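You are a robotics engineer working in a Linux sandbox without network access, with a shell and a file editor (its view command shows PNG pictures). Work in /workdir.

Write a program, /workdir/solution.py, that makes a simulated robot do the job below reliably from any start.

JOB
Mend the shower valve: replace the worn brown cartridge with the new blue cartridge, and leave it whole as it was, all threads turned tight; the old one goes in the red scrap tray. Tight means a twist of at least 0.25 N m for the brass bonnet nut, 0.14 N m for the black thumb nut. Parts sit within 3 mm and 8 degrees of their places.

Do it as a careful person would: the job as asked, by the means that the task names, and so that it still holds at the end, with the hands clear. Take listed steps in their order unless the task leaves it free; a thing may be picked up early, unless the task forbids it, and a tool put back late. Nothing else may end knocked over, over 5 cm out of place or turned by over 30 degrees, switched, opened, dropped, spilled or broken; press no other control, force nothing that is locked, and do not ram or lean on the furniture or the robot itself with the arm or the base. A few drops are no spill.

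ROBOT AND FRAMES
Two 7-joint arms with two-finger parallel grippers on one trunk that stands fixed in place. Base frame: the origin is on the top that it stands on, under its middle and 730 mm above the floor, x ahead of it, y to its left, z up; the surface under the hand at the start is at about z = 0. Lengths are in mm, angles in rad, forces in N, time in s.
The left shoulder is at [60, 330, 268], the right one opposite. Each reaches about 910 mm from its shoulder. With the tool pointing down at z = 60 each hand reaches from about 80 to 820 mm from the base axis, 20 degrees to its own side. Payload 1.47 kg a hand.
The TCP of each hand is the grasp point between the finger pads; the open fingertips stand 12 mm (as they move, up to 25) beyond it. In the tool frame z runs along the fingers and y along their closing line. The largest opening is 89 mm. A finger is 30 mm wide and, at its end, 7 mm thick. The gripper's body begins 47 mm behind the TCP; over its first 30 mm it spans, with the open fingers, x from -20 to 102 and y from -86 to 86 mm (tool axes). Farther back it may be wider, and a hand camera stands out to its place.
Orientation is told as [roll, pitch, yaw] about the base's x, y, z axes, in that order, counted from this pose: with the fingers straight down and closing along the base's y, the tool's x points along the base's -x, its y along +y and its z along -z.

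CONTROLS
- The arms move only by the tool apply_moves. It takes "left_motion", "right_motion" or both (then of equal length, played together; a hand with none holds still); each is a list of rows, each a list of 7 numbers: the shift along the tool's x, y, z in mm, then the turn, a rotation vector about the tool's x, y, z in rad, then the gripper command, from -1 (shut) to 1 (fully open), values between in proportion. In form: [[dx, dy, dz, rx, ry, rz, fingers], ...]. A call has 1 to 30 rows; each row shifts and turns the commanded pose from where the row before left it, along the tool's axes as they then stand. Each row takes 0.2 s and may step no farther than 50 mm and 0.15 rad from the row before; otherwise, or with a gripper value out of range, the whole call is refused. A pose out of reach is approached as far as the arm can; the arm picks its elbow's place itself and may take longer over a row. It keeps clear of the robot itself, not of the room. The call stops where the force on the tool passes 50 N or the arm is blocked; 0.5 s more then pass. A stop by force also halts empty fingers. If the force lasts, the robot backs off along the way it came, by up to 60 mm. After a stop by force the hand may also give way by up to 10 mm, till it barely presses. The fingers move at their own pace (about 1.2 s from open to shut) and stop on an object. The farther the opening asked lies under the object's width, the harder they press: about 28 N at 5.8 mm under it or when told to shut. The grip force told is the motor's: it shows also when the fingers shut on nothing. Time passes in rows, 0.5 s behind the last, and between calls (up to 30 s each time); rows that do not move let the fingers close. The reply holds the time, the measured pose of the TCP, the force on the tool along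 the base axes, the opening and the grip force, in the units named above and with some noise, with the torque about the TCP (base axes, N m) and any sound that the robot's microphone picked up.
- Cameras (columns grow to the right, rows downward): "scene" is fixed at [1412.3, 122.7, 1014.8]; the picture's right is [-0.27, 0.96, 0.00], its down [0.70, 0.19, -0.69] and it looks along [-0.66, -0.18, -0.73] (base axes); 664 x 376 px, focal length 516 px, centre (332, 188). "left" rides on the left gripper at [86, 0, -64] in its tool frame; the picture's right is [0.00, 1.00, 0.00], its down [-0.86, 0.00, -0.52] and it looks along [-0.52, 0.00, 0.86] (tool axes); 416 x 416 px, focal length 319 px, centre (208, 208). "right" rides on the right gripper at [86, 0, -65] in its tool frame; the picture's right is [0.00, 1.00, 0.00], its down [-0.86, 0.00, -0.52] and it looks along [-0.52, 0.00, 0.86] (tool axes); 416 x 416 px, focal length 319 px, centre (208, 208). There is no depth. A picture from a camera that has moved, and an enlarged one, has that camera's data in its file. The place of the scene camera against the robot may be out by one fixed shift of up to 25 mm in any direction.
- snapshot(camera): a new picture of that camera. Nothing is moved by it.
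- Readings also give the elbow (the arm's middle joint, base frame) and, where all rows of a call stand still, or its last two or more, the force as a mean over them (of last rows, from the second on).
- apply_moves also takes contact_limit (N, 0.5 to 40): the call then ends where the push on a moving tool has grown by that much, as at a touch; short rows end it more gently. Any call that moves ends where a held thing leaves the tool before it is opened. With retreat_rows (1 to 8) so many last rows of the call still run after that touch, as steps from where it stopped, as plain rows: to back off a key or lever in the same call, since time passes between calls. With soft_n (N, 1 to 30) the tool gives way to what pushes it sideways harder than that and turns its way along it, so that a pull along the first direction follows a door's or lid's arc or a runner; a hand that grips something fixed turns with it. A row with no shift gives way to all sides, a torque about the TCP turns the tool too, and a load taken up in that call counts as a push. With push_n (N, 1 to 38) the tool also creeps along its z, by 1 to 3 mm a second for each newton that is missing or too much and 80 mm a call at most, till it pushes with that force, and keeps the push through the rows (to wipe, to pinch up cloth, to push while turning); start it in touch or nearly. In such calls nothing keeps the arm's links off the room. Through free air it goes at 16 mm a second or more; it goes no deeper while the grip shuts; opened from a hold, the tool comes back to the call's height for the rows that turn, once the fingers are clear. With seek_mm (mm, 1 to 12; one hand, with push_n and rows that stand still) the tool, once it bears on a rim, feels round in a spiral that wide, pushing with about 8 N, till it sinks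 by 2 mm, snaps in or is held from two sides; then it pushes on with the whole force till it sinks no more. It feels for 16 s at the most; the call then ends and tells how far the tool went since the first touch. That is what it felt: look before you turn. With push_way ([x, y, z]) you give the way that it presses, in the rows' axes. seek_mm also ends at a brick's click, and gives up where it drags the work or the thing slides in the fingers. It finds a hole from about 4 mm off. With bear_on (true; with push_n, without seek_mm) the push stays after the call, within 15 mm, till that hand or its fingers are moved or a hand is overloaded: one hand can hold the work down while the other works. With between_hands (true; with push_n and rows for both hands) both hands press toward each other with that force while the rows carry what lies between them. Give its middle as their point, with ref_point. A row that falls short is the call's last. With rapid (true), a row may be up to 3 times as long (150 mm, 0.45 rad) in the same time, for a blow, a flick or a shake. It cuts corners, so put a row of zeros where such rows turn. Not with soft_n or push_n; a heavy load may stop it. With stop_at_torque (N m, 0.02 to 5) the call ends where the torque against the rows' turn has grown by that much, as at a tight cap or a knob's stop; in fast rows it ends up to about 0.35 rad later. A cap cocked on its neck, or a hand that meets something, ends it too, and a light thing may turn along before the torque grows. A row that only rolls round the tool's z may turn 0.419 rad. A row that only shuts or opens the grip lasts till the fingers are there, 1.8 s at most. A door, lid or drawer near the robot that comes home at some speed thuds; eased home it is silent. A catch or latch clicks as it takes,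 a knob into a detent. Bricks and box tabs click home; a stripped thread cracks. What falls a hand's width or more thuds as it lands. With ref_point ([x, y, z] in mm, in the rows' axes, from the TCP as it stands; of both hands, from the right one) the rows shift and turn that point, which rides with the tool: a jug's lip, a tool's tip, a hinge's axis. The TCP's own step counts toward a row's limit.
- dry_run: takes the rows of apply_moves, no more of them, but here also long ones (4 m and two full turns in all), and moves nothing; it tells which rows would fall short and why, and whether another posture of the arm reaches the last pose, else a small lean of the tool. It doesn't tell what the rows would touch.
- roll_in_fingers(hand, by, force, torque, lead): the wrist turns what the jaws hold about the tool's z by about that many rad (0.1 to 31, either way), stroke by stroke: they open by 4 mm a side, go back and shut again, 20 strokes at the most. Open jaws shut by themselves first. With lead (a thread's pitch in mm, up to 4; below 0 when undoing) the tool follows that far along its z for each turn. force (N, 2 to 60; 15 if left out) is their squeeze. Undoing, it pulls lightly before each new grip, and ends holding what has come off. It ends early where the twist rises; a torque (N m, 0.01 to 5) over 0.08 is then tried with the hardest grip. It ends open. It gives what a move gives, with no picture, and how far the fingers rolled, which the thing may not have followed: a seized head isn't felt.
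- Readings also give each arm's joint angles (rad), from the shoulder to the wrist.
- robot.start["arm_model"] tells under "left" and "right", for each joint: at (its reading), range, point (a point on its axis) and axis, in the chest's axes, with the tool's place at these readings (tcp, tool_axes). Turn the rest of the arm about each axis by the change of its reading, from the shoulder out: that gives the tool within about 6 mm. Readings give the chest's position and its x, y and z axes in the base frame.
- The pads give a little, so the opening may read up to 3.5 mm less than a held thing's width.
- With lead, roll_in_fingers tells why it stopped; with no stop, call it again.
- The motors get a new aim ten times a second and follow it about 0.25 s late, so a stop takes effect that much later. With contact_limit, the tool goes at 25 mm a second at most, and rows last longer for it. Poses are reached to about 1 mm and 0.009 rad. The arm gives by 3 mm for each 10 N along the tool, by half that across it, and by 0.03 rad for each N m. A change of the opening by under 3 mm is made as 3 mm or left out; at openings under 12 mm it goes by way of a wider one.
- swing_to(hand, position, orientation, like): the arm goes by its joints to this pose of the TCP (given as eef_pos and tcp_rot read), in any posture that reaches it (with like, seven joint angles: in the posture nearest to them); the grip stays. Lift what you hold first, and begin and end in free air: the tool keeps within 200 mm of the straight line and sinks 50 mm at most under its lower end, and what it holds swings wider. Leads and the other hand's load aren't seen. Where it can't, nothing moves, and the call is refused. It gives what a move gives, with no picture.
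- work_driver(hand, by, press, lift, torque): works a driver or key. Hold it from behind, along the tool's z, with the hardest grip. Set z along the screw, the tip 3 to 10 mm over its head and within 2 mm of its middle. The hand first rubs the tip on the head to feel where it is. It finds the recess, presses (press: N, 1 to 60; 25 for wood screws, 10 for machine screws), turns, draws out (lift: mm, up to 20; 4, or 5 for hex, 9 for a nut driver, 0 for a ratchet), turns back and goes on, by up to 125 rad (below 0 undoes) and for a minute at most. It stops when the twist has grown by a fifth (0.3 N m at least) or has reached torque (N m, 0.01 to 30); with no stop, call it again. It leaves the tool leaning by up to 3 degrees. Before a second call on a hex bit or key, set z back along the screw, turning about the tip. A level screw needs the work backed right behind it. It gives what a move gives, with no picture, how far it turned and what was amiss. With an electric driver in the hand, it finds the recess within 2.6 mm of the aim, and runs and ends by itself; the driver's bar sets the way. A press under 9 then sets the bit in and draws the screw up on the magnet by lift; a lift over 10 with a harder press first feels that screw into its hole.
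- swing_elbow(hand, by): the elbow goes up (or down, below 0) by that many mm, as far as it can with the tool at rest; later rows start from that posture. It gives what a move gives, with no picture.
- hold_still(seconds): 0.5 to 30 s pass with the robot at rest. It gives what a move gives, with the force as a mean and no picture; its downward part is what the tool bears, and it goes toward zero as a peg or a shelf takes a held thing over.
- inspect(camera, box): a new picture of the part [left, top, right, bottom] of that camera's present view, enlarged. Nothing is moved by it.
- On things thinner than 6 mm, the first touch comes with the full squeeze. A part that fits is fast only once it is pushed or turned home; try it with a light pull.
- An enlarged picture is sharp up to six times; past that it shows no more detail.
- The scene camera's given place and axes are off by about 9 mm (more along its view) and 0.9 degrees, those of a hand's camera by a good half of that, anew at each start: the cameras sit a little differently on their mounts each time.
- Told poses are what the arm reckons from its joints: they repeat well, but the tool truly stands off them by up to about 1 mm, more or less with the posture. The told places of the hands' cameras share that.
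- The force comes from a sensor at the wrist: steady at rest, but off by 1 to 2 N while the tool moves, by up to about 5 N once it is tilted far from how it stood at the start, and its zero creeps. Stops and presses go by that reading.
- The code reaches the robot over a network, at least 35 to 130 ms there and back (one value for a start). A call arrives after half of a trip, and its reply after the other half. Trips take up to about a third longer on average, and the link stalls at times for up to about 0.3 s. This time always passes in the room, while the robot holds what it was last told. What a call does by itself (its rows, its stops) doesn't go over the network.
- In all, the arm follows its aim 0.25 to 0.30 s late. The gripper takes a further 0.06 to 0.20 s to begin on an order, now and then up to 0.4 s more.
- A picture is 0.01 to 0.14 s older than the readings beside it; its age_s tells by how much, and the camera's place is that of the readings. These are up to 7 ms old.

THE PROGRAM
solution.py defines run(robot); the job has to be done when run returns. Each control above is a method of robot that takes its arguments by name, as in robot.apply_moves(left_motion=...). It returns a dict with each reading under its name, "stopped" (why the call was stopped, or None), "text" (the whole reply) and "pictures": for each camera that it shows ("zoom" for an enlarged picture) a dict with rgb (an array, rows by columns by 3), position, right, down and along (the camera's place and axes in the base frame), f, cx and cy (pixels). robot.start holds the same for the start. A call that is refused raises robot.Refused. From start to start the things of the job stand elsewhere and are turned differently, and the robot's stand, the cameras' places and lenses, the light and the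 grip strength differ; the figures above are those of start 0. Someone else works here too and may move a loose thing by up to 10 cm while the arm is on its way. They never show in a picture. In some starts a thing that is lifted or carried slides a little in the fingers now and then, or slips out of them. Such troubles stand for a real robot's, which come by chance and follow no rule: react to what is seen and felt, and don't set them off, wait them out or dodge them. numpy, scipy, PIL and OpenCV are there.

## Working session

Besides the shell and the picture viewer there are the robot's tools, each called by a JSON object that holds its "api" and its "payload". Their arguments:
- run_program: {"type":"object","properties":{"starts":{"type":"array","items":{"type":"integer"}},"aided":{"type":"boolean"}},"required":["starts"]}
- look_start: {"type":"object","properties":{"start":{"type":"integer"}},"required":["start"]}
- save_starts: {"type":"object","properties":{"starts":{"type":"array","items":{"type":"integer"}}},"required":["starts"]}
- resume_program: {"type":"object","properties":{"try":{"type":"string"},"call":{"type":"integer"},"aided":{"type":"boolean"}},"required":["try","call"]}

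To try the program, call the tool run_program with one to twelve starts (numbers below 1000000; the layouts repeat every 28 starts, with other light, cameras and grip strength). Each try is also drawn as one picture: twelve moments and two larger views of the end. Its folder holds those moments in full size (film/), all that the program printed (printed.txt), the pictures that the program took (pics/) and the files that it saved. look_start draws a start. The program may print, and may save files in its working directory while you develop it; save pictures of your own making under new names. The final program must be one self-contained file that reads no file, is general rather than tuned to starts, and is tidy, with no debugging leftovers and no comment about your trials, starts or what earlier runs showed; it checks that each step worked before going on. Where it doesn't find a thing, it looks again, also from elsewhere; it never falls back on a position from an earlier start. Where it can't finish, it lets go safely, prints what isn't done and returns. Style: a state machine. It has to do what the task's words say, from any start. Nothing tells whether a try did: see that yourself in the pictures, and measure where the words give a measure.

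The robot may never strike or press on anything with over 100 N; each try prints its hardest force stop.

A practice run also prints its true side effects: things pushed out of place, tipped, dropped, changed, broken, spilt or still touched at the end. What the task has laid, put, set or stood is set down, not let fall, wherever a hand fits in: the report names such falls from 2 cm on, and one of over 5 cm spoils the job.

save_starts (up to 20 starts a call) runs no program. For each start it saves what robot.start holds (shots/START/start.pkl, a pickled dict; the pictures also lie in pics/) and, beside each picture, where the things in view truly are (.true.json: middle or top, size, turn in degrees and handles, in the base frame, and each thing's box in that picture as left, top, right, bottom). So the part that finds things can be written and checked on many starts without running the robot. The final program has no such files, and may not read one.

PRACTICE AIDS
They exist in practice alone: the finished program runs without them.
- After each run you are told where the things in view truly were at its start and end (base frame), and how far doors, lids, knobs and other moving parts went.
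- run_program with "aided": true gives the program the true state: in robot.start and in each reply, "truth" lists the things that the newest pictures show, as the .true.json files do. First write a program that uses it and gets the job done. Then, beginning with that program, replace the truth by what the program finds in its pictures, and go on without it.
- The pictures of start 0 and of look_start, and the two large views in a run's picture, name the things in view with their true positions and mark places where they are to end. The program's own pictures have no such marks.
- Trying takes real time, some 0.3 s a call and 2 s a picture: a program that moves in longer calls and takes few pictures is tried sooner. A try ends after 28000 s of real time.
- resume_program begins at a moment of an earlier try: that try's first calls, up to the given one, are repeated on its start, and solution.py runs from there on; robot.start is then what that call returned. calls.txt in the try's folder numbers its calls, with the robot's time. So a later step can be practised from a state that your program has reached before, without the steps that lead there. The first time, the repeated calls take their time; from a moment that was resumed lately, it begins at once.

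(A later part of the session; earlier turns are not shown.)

```bash
cd /workdir && grep -n "SURE_ROLL" solution.py; ls -ld --time-style=full-iso runs/037_* runs/039_* | awk '{print $6,$7,$9}' | cut -c1-19,30-; diff <(cat out/solution_039.py) solution.py | head -150; nproc
```

```text
692:    SURE_ROLL, MOST_ROLL = 2.45, 2.95
732:    def reaches(self, pose, spare=6.0, roll=SURE_ROLL):
1396:        overrolled = abs(self.arm.roll_of(tool)) > self.arm.SURE_ROLL
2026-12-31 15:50:36 runs/037_start101
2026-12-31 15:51:25 runs/037_start77
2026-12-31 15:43:46 runs/037_start82
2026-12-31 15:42:11 runs/037_start84
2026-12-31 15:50:51 runs/037_start85
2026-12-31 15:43:22 runs/037_start86
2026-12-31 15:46:26 runs/037_start87
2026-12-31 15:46:22 runs/037_start88
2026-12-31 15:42:07 runs/037_start89
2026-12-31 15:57:40 runs/037_start91
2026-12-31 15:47:26 runs/037_start95
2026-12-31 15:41:07 runs/037_start96
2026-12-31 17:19:23 runs/039_start100
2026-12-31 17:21:21 runs/039_start102
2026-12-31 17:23:04 runs/039_start103
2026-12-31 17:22:47 runs/039_start104
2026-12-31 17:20:31 runs/039_start105
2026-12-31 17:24:03 runs/039_start106
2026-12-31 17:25:55 runs/039_start107
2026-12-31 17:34:38 runs/039_start108
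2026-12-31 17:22:58 runs/039_start109
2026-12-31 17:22:52 runs/039_start97
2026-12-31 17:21:25 runs/039_start98
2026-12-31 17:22:53 runs/039_start99
9c9
< from functools import cached_property, lru_cache
---
> from functools import cached_property, lru_cache, partial
993c993
<             scores.append(0.7 * edges.mean(1) + 0.3 * np.mean(colours, axis=0))
---
>             scores.append(0.7 * edges.sum(1) / max(len(points), 1) + 0.3 * np.mean(colours, axis=0))
997,998c997,998
<         """The spots round the centre that have the part's colour at or next to them."""
<         bench, (name, _) = self.bench, self.part.paints[0]
---
>         """The spots round the centre that have the part's colour next to them, or over them as if it stood."""
>         bench, (name, piece) = self.bench, self.part.paints[0]
1004,1005c1004,1005
<         for shift in shifts(1, 1):
<             near = self.relief.rest(spots + 3 * self.step * shift, vec((0, 0, -10)))
---
>         for shift in [3 * self.step * shift + 10 * Z for shift in shifts(1, 1)] + [piece.middle[2] * Z]:
>             near = self.relief.rest(spots + shift, vec(-shift * Z))
1379c1379
<     PUSH, STROKE = 37.0, 4.0
---
>     PUSH, STROKE, ASTRIDE = 37.0, 4.0, 12
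1542c1542
<     def plan_turn(self, part):
---
>     def plan_turn(self, part, margin=1.5):
1544c1544
<         plans = []
---
>         plans, tried = [], []
1548,1558c1548,1588
<         plans.sort(key=lambda plan: plan[0])
<         for margin in (1.5, -3.0):
<             tried = []
<             for _, tool, width in plans:
<                 fresh = len(tried) < 12 and all(norm(rotvec(tool.R.T @ other.R)) > 0.1 for other in tried)
<                 hold = fresh and self.rate(part, tool, width, margin)
<                 if hold:
<                     tried.append(tool)
<                     place = self.can_approach(part, hold) and self.place_for(part, tool.inverse() * part.pose, width)
<                     if place:
<                         return hold, place
---
>         for _, tool, width in sorted(plans, key=lambda plan: plan[0]):
>             fresh = len(tried) < 12 and all(norm(rotvec(tool.R.T @ other.R)) > 0.1 for other in tried)
>             hold = fresh and self.rate(part, tool, width, margin)
>             if hold:
>                 tried.append(tool)
>                 place = self.can_approach(part, hold) and self.place_for(part, tool.inverse() * part.pose, width)
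>                 if place:
>                     return hold, place
>         return None
> 
>     def touches(self, part, shift):
>         """Tool poses that set the fingertips astride the top of a lying part, with room for that shift."""
>         arm, bench = self.arm, self.bench
>         height, width = max(part.waists, key=lambda waist: waist[1])
>         for lean, side, share in product(np.arange(15, 66, 10) * DEGREE, around(36), (1, 0.75, 0.5)):
>             R, top = hand_axes(side, lean), part.pose((0, 0, share * height)) + Z * width / 2
>             tool = Pose(top - R @ (-14, 0, finger_reach(self.ASTRIDE) - 1), R)
>             if (abs(heading(side) @ part.pose.axis) > 0.5 and not self.setbacks_at(tool)
>                     and all(arm.reaches(pose) and self.forearm_room(pose) > 5 and bench.headroom(pose, self.ASTRIDE) > 3
>                             and bench.room(pose, self.ASTRIDE, but=[part]) > -1
>                             for pose in [tool.shifted(40 * Z), tool] + line(tool, tool.shifted(shift), 15))):
>                 yield tool
> 
>     def frees(self, part, length):
>         """Whether a lying part can slide so far along its axis, and be pinched there with room to spare."""
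>         lying = part.pose
>         spine = lying(np.outer(np.arange(min(length, 0), part.height + max(length, 0), 3), Z))
>         part.pose = lying.shifted(0.85 * length * unit(flat(lying.axis)))
>         freed = self.bench.among_things(spine, [part]).min() > 5 and self.plan_turn(part, 4.0) is not None
>         part.pose = lying
>         return freed
> 
>     def plan_drag(self, part):
>         """A touch on a lying cartridge and a short shift toward where it can be pinched, or None."""
>         if part.shape is not CARTRIDGE or abs(part.pose.axis[2]) > 0.5:
>             return None
>         for length in filter(partial(self.frees, part), (45, -45, 75, -75, 105, -105, 135, -135)):
>             shift = np.sign(length) * 45 * unit(flat(part.pose.axis))
>             for tool in islice(self.touches(part, shift), 6):
>                 if self.arm.could_follow(self.route(tool.shifted(25 * Z)) + [tool, tool.shifted(shift)]):
>                     return tool, shift
1666a1697,1716
>     def draw_out(self, part):
>         """Draws a part that can't be pinched toward more room, with a light press. Tells whether there was a way."""
>         arm, plan = self.arm, self.plan_drag(part)
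>         if plan is None:
>             return False
>         tool, shift = plan
>         self.failed.append(tool)
>         arm.set_fingers(self.ASTRIDE)
>         self.travel(tool.shifted(25 * Z))
>         if arm.feel(tool.shifted(-8 * Z), 3) or arm.pose.p[2] > tool.p[2] + 8:
>             raise Setback("the fingertips did not come down on it")
>         for _ in range(6):
>             if arm.force[2] < 4:
>                 arm.lean_on(1)
>         arm.feel(arm.aim.shifted(shift), 18)
>         part.pose = part.pose.shifted(flat(arm.pose.p - tool.p))
>         arm.relax()
>         arm.fly(line(arm.aim, arm.aim.shifted(40 * Z), 10))
>         return True
> 
1905a1956,1958
>         if plan is None and fitter.draw_out(part):
>             return self.pick_up
>         plan = plan or fitter.plan_turn(part, -3.0)
2
```

{"api": "run_program", "payload": {"starts": [113,114,115,116,117,118,119,120,121,122], "aided": false}}

```text
start 113: the program ran to its end; ended at 1649 s after 610 calls; force stops 0; side effects: none; picture: runs/046_start113/film.png
truly, at the start (base frame, mm): new blue cartridge middle [605.0, 111.0, 60.0], turned 90.0 degrees; white shower knob middle [523.0, -106.0, 155.0], turned 45.0 degrees; nickel cover plate middle [523.0, -106.0, 127.0], turned 45.0 degrees; black thumb nut middle [481.0, -148.0, 128.0], turned 45.0 degrees; black thumb nut middle [566.0, -64.0, 128.0], turned 45.0 degrees; red scrap tray top [813.0, 28.0, 16.0], turned 45.0 degrees; leaflet middle [326.0, 86.0, 133.0], turned 44.0 degrees; shower valve middle [523.0, -106.0, 74.0], turned 45.0 degrees; shower valve board middle [559.0, -141.0, 12.0], turned 45.0 degrees
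truly, at the end (base frame, mm): new blue cartridge middle [524.0, -106.0, 107.0], turned 90.0 degrees; white shower knob middle [524.0, -105.0, 156.0], turned 45.0 degrees; nickel cover plate middle [524.0, -106.0, 127.0], turned 45.0 degrees; black thumb nut middle [481.0, -148.0, 128.0], turned 9.0 degrees; black thumb nut middle [566.0, -63.0, 128.0], turned -16.0 degrees; worn brown cartridge middle [801.0, 33.0, 30.0], turned -25.0 degrees; red scrap tray top [813.0, 28.0, 16.0], turned 45.0 degrees; red scrap tray middle [813.0, 28.0, 27.0], turned 45.0 degrees; shower valve middle [524.0, -106.0, 74.0], turned 45.0 degrees; shower valve board middle [559.0, -141.0, 12.0], turned 45.0 degrees
park, black thumb nut: it slipped out of the fingers
park, brass bonnet nut: it slipped out of the fingers
pick_up, black thumb nut: the fingers shut to 0 mm, not on it

start 114: the program ran to its end; ended at 1524 s after 533 calls; force stops 0; side effects: none; picture: runs/046_start114/film.png
truly, at the start (base frame, mm): new blue cartridge middle [462.0, -19.0, 60.0], turned -159.0 degrees; white shower knob middle [523.0, -106.0, 155.0], turned 45.0 degrees; nickel cover plate middle [523.0, -106.0, 127.0], turned 45.0 degrees; black thumb nut middle [481.0, -148.0, 128.0], turned 45.0 degrees; black thumb nut middle [566.0, -64.0, 128.0], turned 45.0 degrees; red scrap tray top [708.0, 125.0, 16.0], turned 133.0 degrees; leaflet middle [342.0, 78.0, 133.0], turned 45.0 degrees; shower valve middle [523.0, -106.0, 74.0], turned 45.0 degrees; shower valve board middle [559.0, -141.0, 12.0], turned 45.0 degrees
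truly, at the end (base frame, mm): new blue cartridge middle [524.0, -106.0, 107.0], turned -158.0 degrees; white shower knob middle [524.0, -106.0, 155.0], turned 45.0 degrees; nickel cover plate middle [524.0, -106.0, 127.0], turned 45.0 degrees; black thumb nut middle [481.0, -148.0, 128.0], turned -25.0 degrees; black thumb nut middle [566.0, -63.0, 128.0], turned -23.0 degrees; worn brown cartridge middle [714.0, 132.0, 30.0], turned -174.0 degrees; red scrap tray top [708.0, 125.0, 16.0], turned 133.0 degrees; red scrap tray middle [708.0, 125.0, 27.0], turned 133.0 degrees; shower valve middle [524.0, -106.0, 74.0], turned 45.0 degrees; shower valve board middle [559.0, -141.0, 12.0], turned 45.0 degrees; leaflet middle [342.0, 78.0, 133.0], turned 45.0 degrees
pick_up, brass bonnet nut: the fingers touched something on the way in

start 115: the program ran to its end; ended at 1580 s after 579 calls; force stops 0; side effects: none; picture: runs/046_start115/film.png
truly, at the start (base frame, mm): new blue cartridge middle [519.0, 232.0, 60.0], turned 153.0 degrees; white shower knob middle [453.0, 35.0, 155.0], turned 45.0 degrees; nickel cover plate middle [453.0, 35.0, 127.0], turned 45.0 degrees; black thumb nut middle [410.0, -7.0, 128.0], turned 45.0 degrees; black thumb nut middle [495.0, 78.0, 128.0], turned 45.0 degrees; red scrap tray top [623.0, 272.0, 16.0], turned -58.0 degrees; leaflet middle [227.0, 259.0, 133.0], turned 50.0 degrees; shower valve middle [453.0, 35.0, 74.0], turned 45.0 degrees; red scrap tray middle [623.0, 272.0, 27.0], turned -58.0 degrees
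truly, at the end (base frame, mm): new blue cartridge middle [453.0, 36.0, 107.0], turned 93.0 degrees; white shower knob middle [453.0, 36.0, 155.0], turned 50.0 degrees; nickel cover plate middle [453.0, 36.0, 127.0], turned 44.0 degrees; black thumb nut middle [495.0, 78.0, 128.0], turned -46.0 degrees; worn brown cartridge middle [597.0, 272.0, 30.0], turned -170.0 degrees; red scrap tray top [623.0, 273.0, 16.0], turned -58.0 degrees; red scrap tray middle [623.0, 273.0, 27.0], turned -58.0 degrees; shower valve middle [453.0, 36.0, 74.0], turned 45.0 degrees; shower valve board middle [488.0, 0.0, 12.0], turned 45.0 degrees; leaflet middle [227.0, 259.0, 133.0], turned 50.0 degrees
take_off, cover plate: it slipped out of the fingers

start 116: the program ran to its end; ended at 847 s after 307 calls; force stops 0; side effects: none; picture: runs/046_start116/film.png
truly, at the start (base frame, mm): new blue cartridge middle [462.0, 204.0, 60.0], turned -68.0 degrees; white shower knob middle [382.0, 35.0, 155.0], turned 45.0 degrees; nickel cover plate middle [382.0, 35.0, 127.0], turned 45.0 degrees; black thumb nut middle [340.0, -7.0, 128.0], turned 45.0 degrees; black thumb nut middle [424.0, 78.0, 128.0], turned 45.0 degrees; red scrap tray top [672.0, 170.0, 16.0], turned 45.0 degrees; leaflet middle [245.0, 177.0, 162.0], turned 73.0 degrees; shower valve middle [382.0, 35.0, 74.0], turned 45.0 degrees; shower valve board middle [417.0, 0.0, 12.0], turned 45.0 degrees; red scrap tray middle [672.0, 170.0, 27.0], turned 45.0 degrees
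truly, at the end (base frame, mm): new blue cartridge middle [462.0, 204.0, 60.0], turned -68.0 degrees; white shower knob middle [494.0, -71.0, 29.0], turned 74.0 degrees; brass bonnet nut middle [382.0, 35.0, 101.0], turned 47.0 degrees; nickel cover plate middle [458.0, -50.0, 42.0], turned 39.0 degrees; black thumb nut middle [551.0, 16.0, 19.0], turned -47.0 degrees; worn brown cartridge middle [382.0, 35.0, 107.0], turned 45.0 degrees; red scrap tray top [672.0, 170.0, 16.0], turned 45.0 degrees; shower valve middle [382.0, 35.0, 74.0], turned 45.0 degrees; shower valve board middle [417.0, 0.0, 12.0], turned 45.0 degrees; leaflet middle [244.0, 178.0, 162.0], turned 73.0 degrees; red scrap tray middle [672.0, 170.0, 27.0], turned 45.0 degrees
park, cover plate: it slipped out of the fingers
pick_up, cover plate: the fingers shut to 0 mm, not on it
pick_up, cover plate: the fingers shut to 0 mm, not on it
pick_up, cover plate: the fingers shut to 0 mm, not on it
pick_up, cover plate: the fingers shut to 0 mm, not on it
pick_up, cover plate: the fingers shut to 0 mm, not on it
pick_up, cover plate: the fingers shut to 0 mm, not on it
pick_up, cover plate: the fingers shut to 0 mm, not on it
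pick_up, cover plate: the fingers shut to 0 mm, not on it
pick_up, cover plate: the fingers shut to 0 mm, not on it
Not done: park, cover plate
Not done: park, brass bonnet nut
Not done: scrap, worn cartridge
Not done: fit on, new cartridge
Not done: fit on, brass bonnet nut
Not done: fit on, cover plate
Not done: fit on, black thumb nut
Not done: fit on, black thumb nut
Not done: fit on, knob

start 117: the program ran to its end; ended at 1464 s after 535 calls; force stops 0; side effects: none; picture: runs/046_start117/film.png
truly, at the start (base frame, mm): new blue cartridge middle [592.0, 84.0, 60.0], turned -175.0 degrees; white shower knob middle [523.0, -106.0, 155.0], turned 45.0 degrees; nickel cover plate middle [523.0, -106.0, 127.0], turned 45.0 degrees; black thumb nut middle [481.0, -148.0, 128.0], turned 45.0 degrees; black thumb nut middle [566.0, -64.0, 128.0], turned 45.0 degrees; red scrap tray top [709.0, 27.0, 16.0], turned -21.0 degrees; leaflet middle [337.0, 84.0, 133.0], turned 46.0 degrees; shower valve middle [523.0, -106.0, 74.0], turned 45.0 degrees; shower valve board middle [559.0, -141.0, 12.0], turned 45.0 degrees
truly, at the end (base frame, mm): new blue cartridge middle [524.0, -106.0, 107.0], turned -175.0 degrees; white shower knob middle [525.0, -105.0, 156.0], turned 45.0 degrees; nickel cover plate middle [524.0, -106.0, 127.0], turned 45.0 degrees; black thumb nut middle [567.0, -63.0, 128.0], turned -46.0 degrees; worn brown cartridge middle [721.0, 34.0, 30.0], turned 46.0 degrees; red scrap tray top [709.0, 27.0, 16.0], turned -21.0 degrees; red scrap tray middle [709.0, 27.0, 27.0], turned -21.0 degrees; shower valve middle [524.0, -106.0, 74.0], turned 45.0 degrees; shower valve board middle [559.0, -141.0, 12.0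], turned 45.0 degrees

start 118: the program ran to its end; ended at 1507 s after 552 calls; force stops 0; side effects: none; picture: runs/046_start118/film.png
truly, at the start (base frame, mm): new blue cartridge middle [650.0, 97.0, 60.0], turned 46.0 degrees; white shower knob middle [594.0, -106.0, 155.0], turned 45.0 degrees; brass bonnet nut middle [594.0, -106.0, 101.0], turned 45.0 degrees; nickel cover plate middle [594.0, -106.0, 127.0], turned 45.0 degrees; black thumb nut middle [552.0, -148.0, 128.0], turned 45.0 degrees; black thumb nut middle [636.0, -64.0, 128.0], turned 45.0 degrees; red scrap tray top [884.0, 28.0, 16.0], turned 45.0 degrees; leaflet middle [400.0, 93.0, 133.0], turned 47.0 degrees; shower valve middle [594.0, -106.0, 74.0], turned 45.0 degrees; shower valve board middle [629.0, -141.0, 12.0], turned 45.0 degrees
truly, at the end (base frame, mm): new blue cartridge middle [594.0, -106.0, 107.0], turned 45.0 degrees; white shower knob middle [594.0, -106.0, 155.0], turned 45.0 degrees; brass bonnet nut middle [594.0, -106.0, 101.0], turned -57.0 degrees; nickel cover plate middle [594.0, -106.0, 127.0], turned 45.0 degrees; black thumb nut middle [552.0, -148.0, 128.0], turned -3.0 degrees; black thumb nut middle [636.0, -64.0, 128.0], turned -45.0 degrees; worn brown cartridge middle [864.0, 25.0, 30.0], turned 119.0 degrees; red scrap tray top [882.0, 28.0, 16.0], turned 45.0 degrees; red scrap tray middle [882.0, 28.0, 27.0], turned 45.0 degrees; shower valve middle [594.0, -106.0, 74.0], turned 45.0 degrees; shower valve board middle [629.0, -141.0, 12.0], turned 45.0 degrees; light bulb middle [-14.0, 622.0, 202.0], turned 135.0 degrees; radio tuning knob middle [56.0, 760.0, 206.0], turned to 0.0 degrees (shut 0.0, open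 270.0); radio volume knob middle [28.0, 797.0, 206.0], turned to 0.0 degrees (shut 0.0, open 270.0)
truly, parts that move: radio tuning knob turns from 0 (shut) to 270 (open) degrees: 0 at the start, 0 to 0 on the way, 0 at the end; radio volume knob turns from 0 (shut) to 270 (open) degrees: 0 at the start, 0 to 0 on the way, 0 at the end

start 119: the program ran to its end; ended at 1457 s after 543 calls; force stops 0; side effects: none; picture: runs/046_start119/film.png
truly, at the start (base frame, mm): new blue cartridge middle [593.0, 118.0, 60.0], turned 57.0 degrees; white shower knob middle [523.0, -106.0, 155.0], turned 45.0 degrees; nickel cover plate middle [523.0, -106.0, 127.0], turned 45.0 degrees; black thumb nut middle [481.0, -148.0, 128.0], turned 45.0 degrees; black thumb nut middle [566.0, -64.0, 128.0], turned 45.0 degrees; red scrap tray top [813.0, 28.0, 16.0], turned 45.0 degrees; leaflet middle [340.0, 77.0, 133.0], turned 45.0 degrees; shower valve middle [523.0, -106.0, 74.0], turned 45.0 degrees; shower valve board middle [559.0, -141.0, 12.0], turned 45.0 degrees
truly, at the end (base frame, mm): new blue cartridge middle [524.0, -106.0, 107.0], turned 56.0 degrees; white shower knob middle [524.0, -106.0, 155.0], turned 46.0 degrees; nickel cover plate middle [523.0, -106.0, 127.0], turned 45.0 degrees; black thumb nut middle [481.0, -149.0, 128.0], turned -49.0 degrees; black thumb nut middle [566.0, -64.0, 128.0], turned -47.0 degrees; worn brown cartridge middle [825.0, 26.0, 30.0], turned 158.0 degrees; red scrap tray top [813.0, 28.0, 16.0], turned 45.0 degrees; red scrap tray middle [813.0, 28.0, 27.0], turned 45.0 degrees; shower valve middle [523.0, -106.0, 74.0], turned 45.0 degrees; shower valve board middle [559.0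, -141.0, 12.0], turned 45.0 degrees

start 120: the program ran to its end; ended at 1516 s after 568 calls; force stops 0; side effects: none; picture: runs/046_start120/film.png
truly, at the start (base frame, mm): new blue cartridge middle [557.0, 95.0, 33.0], turned -152.0 degrees; white shower knob middle [594.0, -106.0, 155.0], turned 45.0 degrees; brass bonnet nut middle [594.0, -106.0, 101.0], turned 45.0 degrees; nickel cover plate middle [594.0, -106.0, 127.0], turned 45.0 degrees; black thumb nut middle [552.0, -148.0, 128.0], turned 45.0 degrees; black thumb nut middle [636.0, -64.0, 128.0], turned 45.0 degrees; red scrap tray top [884.0, 28.0, 16.0], turned 45.0 degrees; leaflet middle [393.0, 93.0, 133.0], turned 45.0 degrees; shower valve middle [594.0, -106.0, 74.0], turned 45.0 degrees; shower valve board middle [629.0, -141.0, 12.0], turned 45.0 degrees
truly, at the end (base frame, mm): new blue cartridge middle [594.0, -106.0, 107.0], turned 131.0 degrees; white shower knob middle [594.0, -106.0, 155.0], turned 46.0 degrees; brass bonnet nut middle [594.0, -106.0, 101.0], turned -64.0 degrees; nickel cover plate middle [594.0, -106.0, 127.0], turned 45.0 degrees; black thumb nut middle [552.0, -149.0, 128.0], turned -3.0 degrees; black thumb nut middle [636.0, -64.0, 128.0], turned -46.0 degrees; worn brown cartridge middle [883.0, 47.0, 30.0], turned 128.0 degrees; red scrap tray top [884.0, 28.0, 16.0], turned 45.0 degrees; red scrap tray middle [884.0, 28.0, 27.0], turned 45.0 degrees; shower valve middle [594.0, -106.0, 74.0], turned 45.0 degrees; shower valve board middle [629.0, -141.0, 12.0], turned 45.0 degrees; radio tuning knob middle [56.0, 760.0, 206.0], turned to 0.0 degrees (shut 0.0, open 270.0); light bulb middle [-14.0, 622.0, 202.0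], turned 135.0 degrees
truly, parts that move: radio tuning knob turns from 0 (shut) to 270 (open) degrees: 0 at the start, 0 to 0 on the way, 0 at the end

start 121: the program ran to its end; ended at 1565 s after 580 calls; force stops 0; side effects: none; picture: runs/046_start121/film.png
truly, at the start (base frame, mm): new blue cartridge middle [650.0, 70.0, 60.0], turned -47.0 degrees; white shower knob middle [594.0, -106.0, 155.0], turned 45.0 degrees; nickel cover plate middle [594.0, -106.0, 127.0], turned 45.0 degrees; black thumb nut middle [552.0, -148.0, 128.0], turned 45.0 degrees; black thumb nut middle [636.0, -64.0, 128.0], turned 45.0 degrees; red scrap tray top [884.0, 28.0, 16.0], turned 45.0 degrees; leaflet middle [383.0, 108.0, 133.0], turned 41.0 degrees; shower valve middle [594.0, -106.0, 74.0], turned 45.0 degrees; shower valve board middle [629.0, -141.0, 12.0], turned 45.0 degrees
truly, at the end (base frame, mm): new blue cartridge middle [595.0, -106.0, 107.0], turned -47.0 degrees; white shower knob middle [595.0, -105.0, 155.0], turned 46.0 degrees; nickel cover plate middle [595.0, -106.0, 127.0], turned 45.0 degrees; black thumb nut middle [552.0, -148.0, 128.0], turned 6.0 degrees; black thumb nut middle [637.0, -63.0, 128.0], turned -33.0 degrees; worn brown cartridge middle [874.0, 36.0, 30.0], turned 103.0 degrees; red scrap tray top [884.0, 28.0, 16.0], turned 45.0 degrees; red scrap tray middle [884.0, 28.0, 27.0], turned 45.0 degrees; shower valve middle [595.0, -106.0, 74.0], turned 45.0 degrees; shower valve board middle [629.0, -141.0, 12.0], turned 45.0 degrees; radio tuning knob middle [56.0, 760.0, 206.0], turned to 0.0 degrees (shut 0.0, open 270.0); light bulb middle [-14.0, 622.0, 202.0], turned 135.0 degrees
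truly, parts that move: radio tuning knob turns from 0 (shut) to 270 (open) degrees: 0 at the start, 0 to 0 on the way, 0 at the end
fit_on, black thumb nut: it slipped out of the fingers

start 122: the program ran to its end; ended at 1546 s after 586 calls; force stops 0; side effects: none; picture: runs/046_start122/film.png
truly, at the start (base frame, mm): new blue cartridge middle [622.0, 161.0, 33.0], turned -130.0 degrees; white shower knob middle [594.0, -106.0, 155.0], turned 45.0 degrees; nickel cover plate middle [594.0, -106.0, 127.0], turned 45.0 degrees; black thumb nut middle [552.0, -148.0, 128.0], turned 45.0 degrees; black thumb nut middle [636.0, -64.0, 128.0], turned 45.0 degrees; red scrap tray top [884.0, 28.0, 16.0], turned 45.0 degrees; leaflet middle [394.0, 90.0, 133.0], turned 46.0 degrees; shower valve middle [594.0, -106.0, 74.0], turned 45.0 degrees; shower valve board middle [629.0, -141.0, 12.0], turned 45.0 degrees
truly, at the end (base frame, mm): new blue cartridge middle [594.0, -106.0, 107.0], turned 169.0 degrees; white shower knob middle [594.0, -105.0, 155.0], turned 45.0 degrees; nickel cover plate middle [593.0, -106.0, 127.0], turned 45.0 degrees; black thumb nut middle [551.0, -148.0, 128.0], turned -3.0 degrees; black thumb nut middle [636.0, -63.0, 128.0], turned -47.0 degrees; worn brown cartridge middle [875.0, 36.0, 30.0], turned 129.0 degrees; red scrap tray top [884.0, 28.0, 16.0], turned 45.0 degrees; red scrap tray middle [884.0, 28.0, 27.0], turned 45.0 degrees; shower valve middle [593.0, -106.0, 74.0], turned 45.0 degrees; shower valve board middle [630.0, -141.0, 12.0], turned 45.0 degrees
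```

```bash
cd /workdir && md5sum solution.py && cp solution.py out/solution_046.py && for s in 113 114 115 116 117 118 119 120 121 122; do echo "== $s"; tail -n 4 runs/046_start$s/printed.txt | cut -c1-200; done; ls runs/046_start116 | head -20
```

```text
a15a0bd782b18e58dc8fccbddaba5a0a  solution.py
== 113
park, black thumb nut: it slipped out of the fingers
park, brass bonnet nut: it slipped out of the fingers
pick_up, black thumb nut: the fingers shut to 0 mm, not on it
== 114
pick_up, brass bonnet nut: the fingers touched something on the way in
== 115
take_off, cover plate: it slipped out of the fingers
== 116
Not done: fit on, cover plate
Not done: fit on, black thumb nut
Not done: fit on, black thumb nut
Not done: fit on, knob
== 117
== 118
== 119
== 120
== 121
fit_on, black thumb nut: it slipped out of the fingers
== 122
calls.txt
film
film.png
pics
printed.txt
solution.py
```

View /workdir/runs/046_start116/film.png

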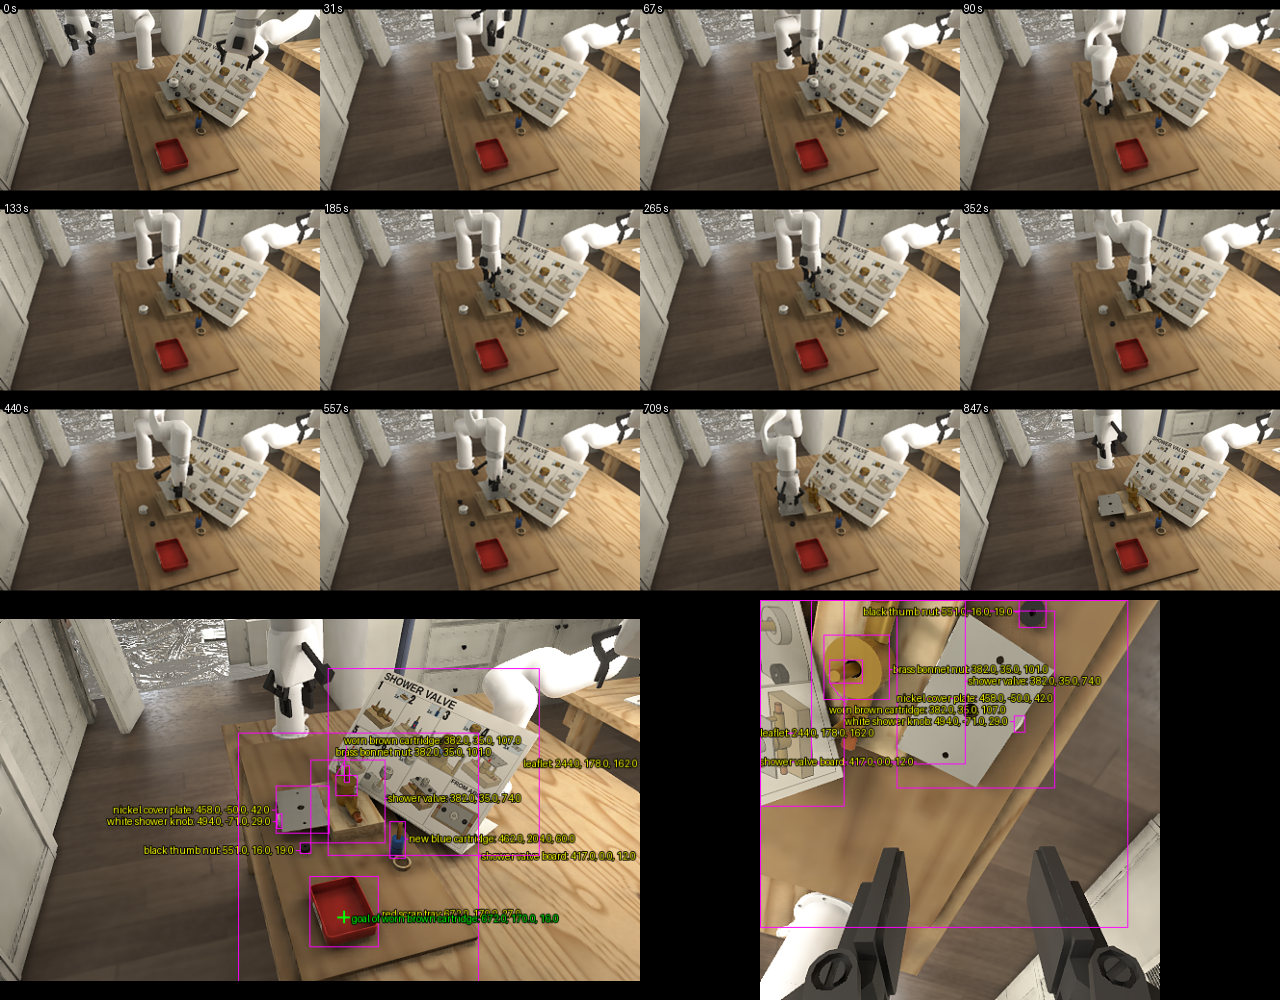

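View /workdir/runs/046_start115/film.png

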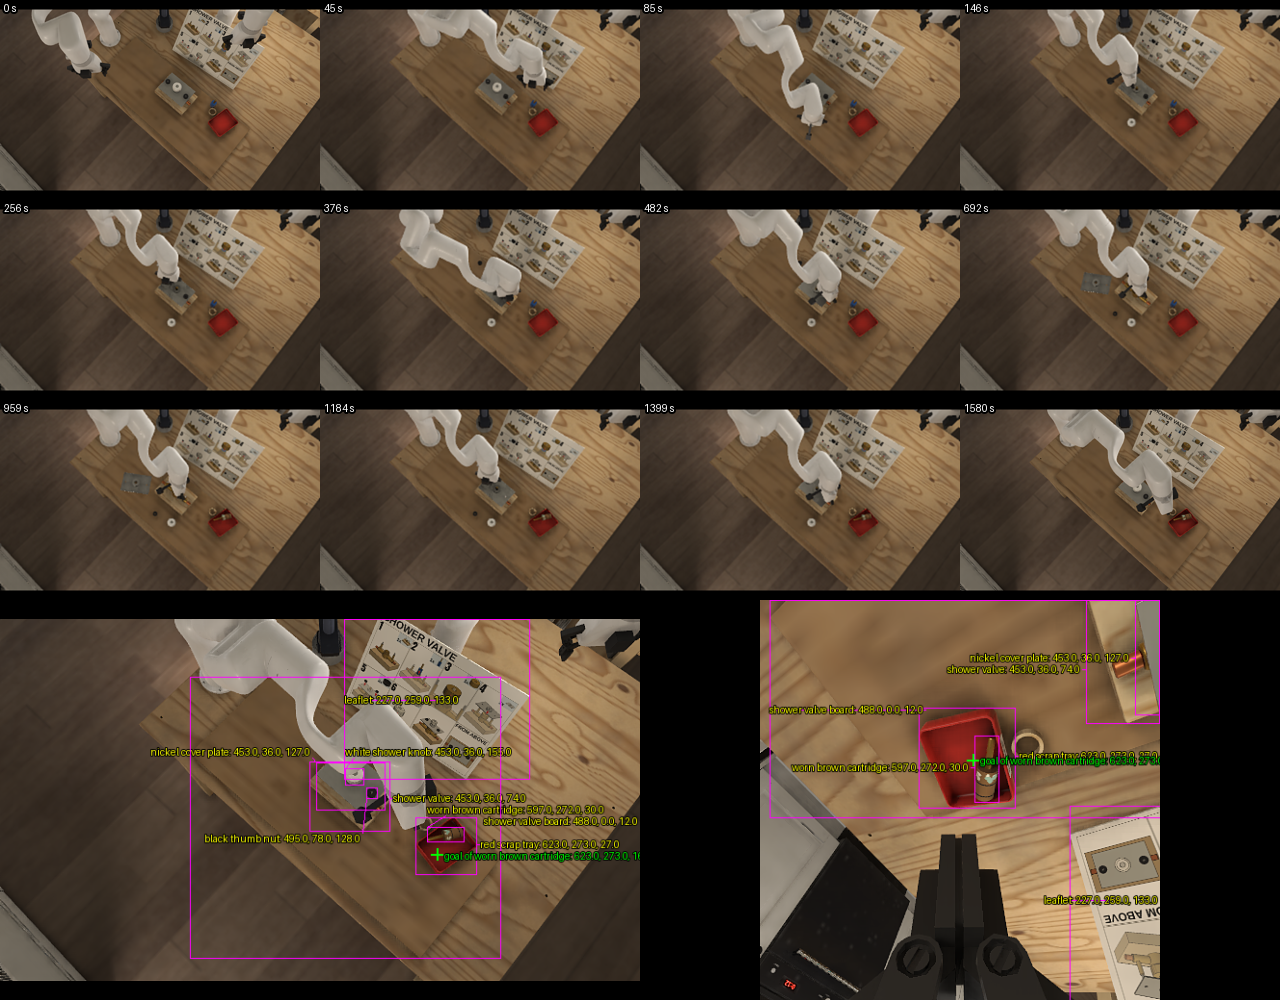

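View /workdir/runs/046_start117/film.png

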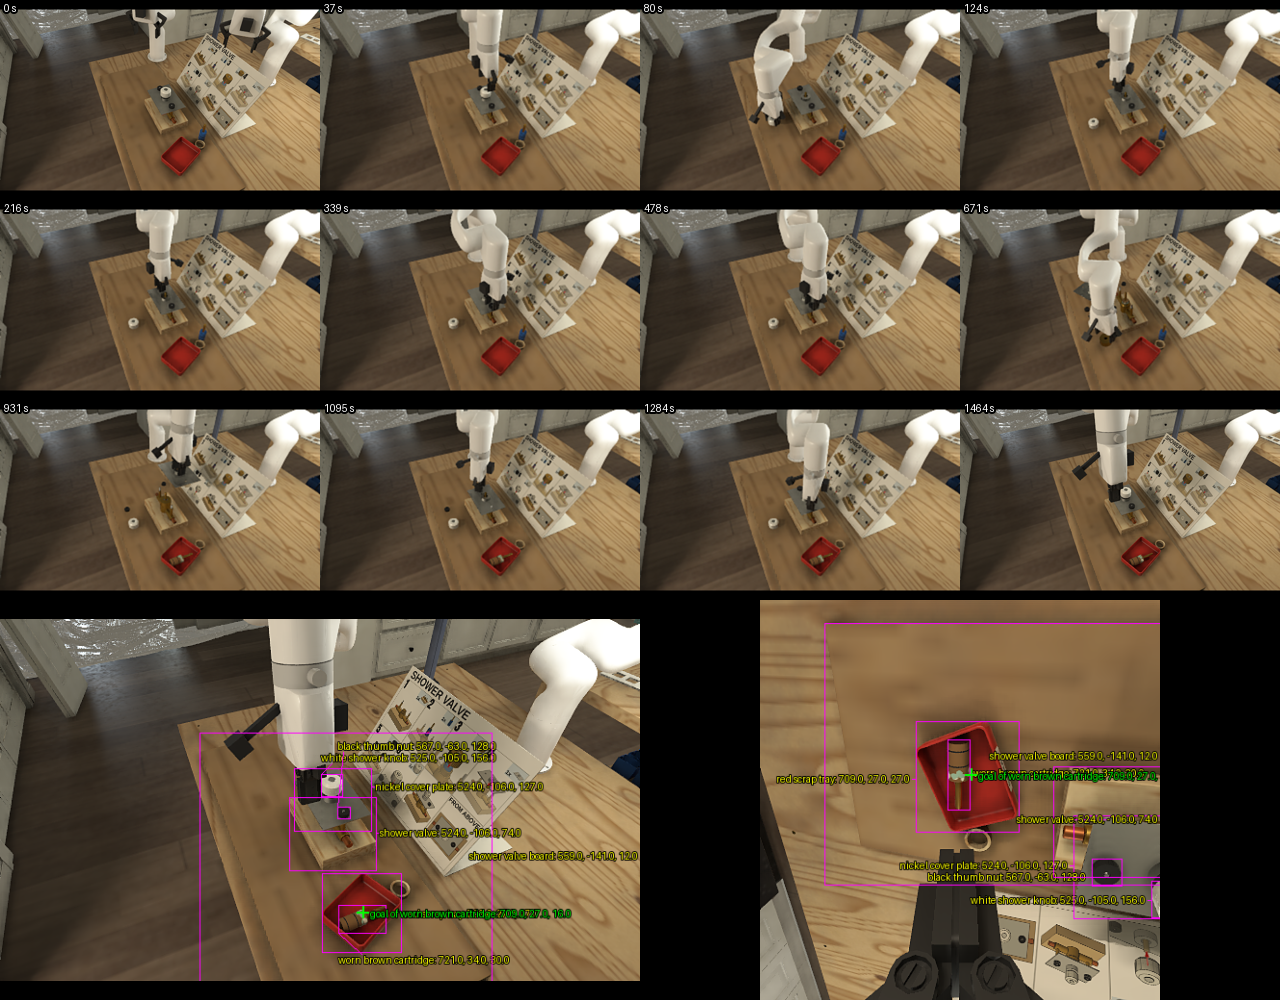

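```bash
cd /workdir && cmp solution.py runs/046_start117/solution.py && echo same_as_run
```

```text
same_as_run
```

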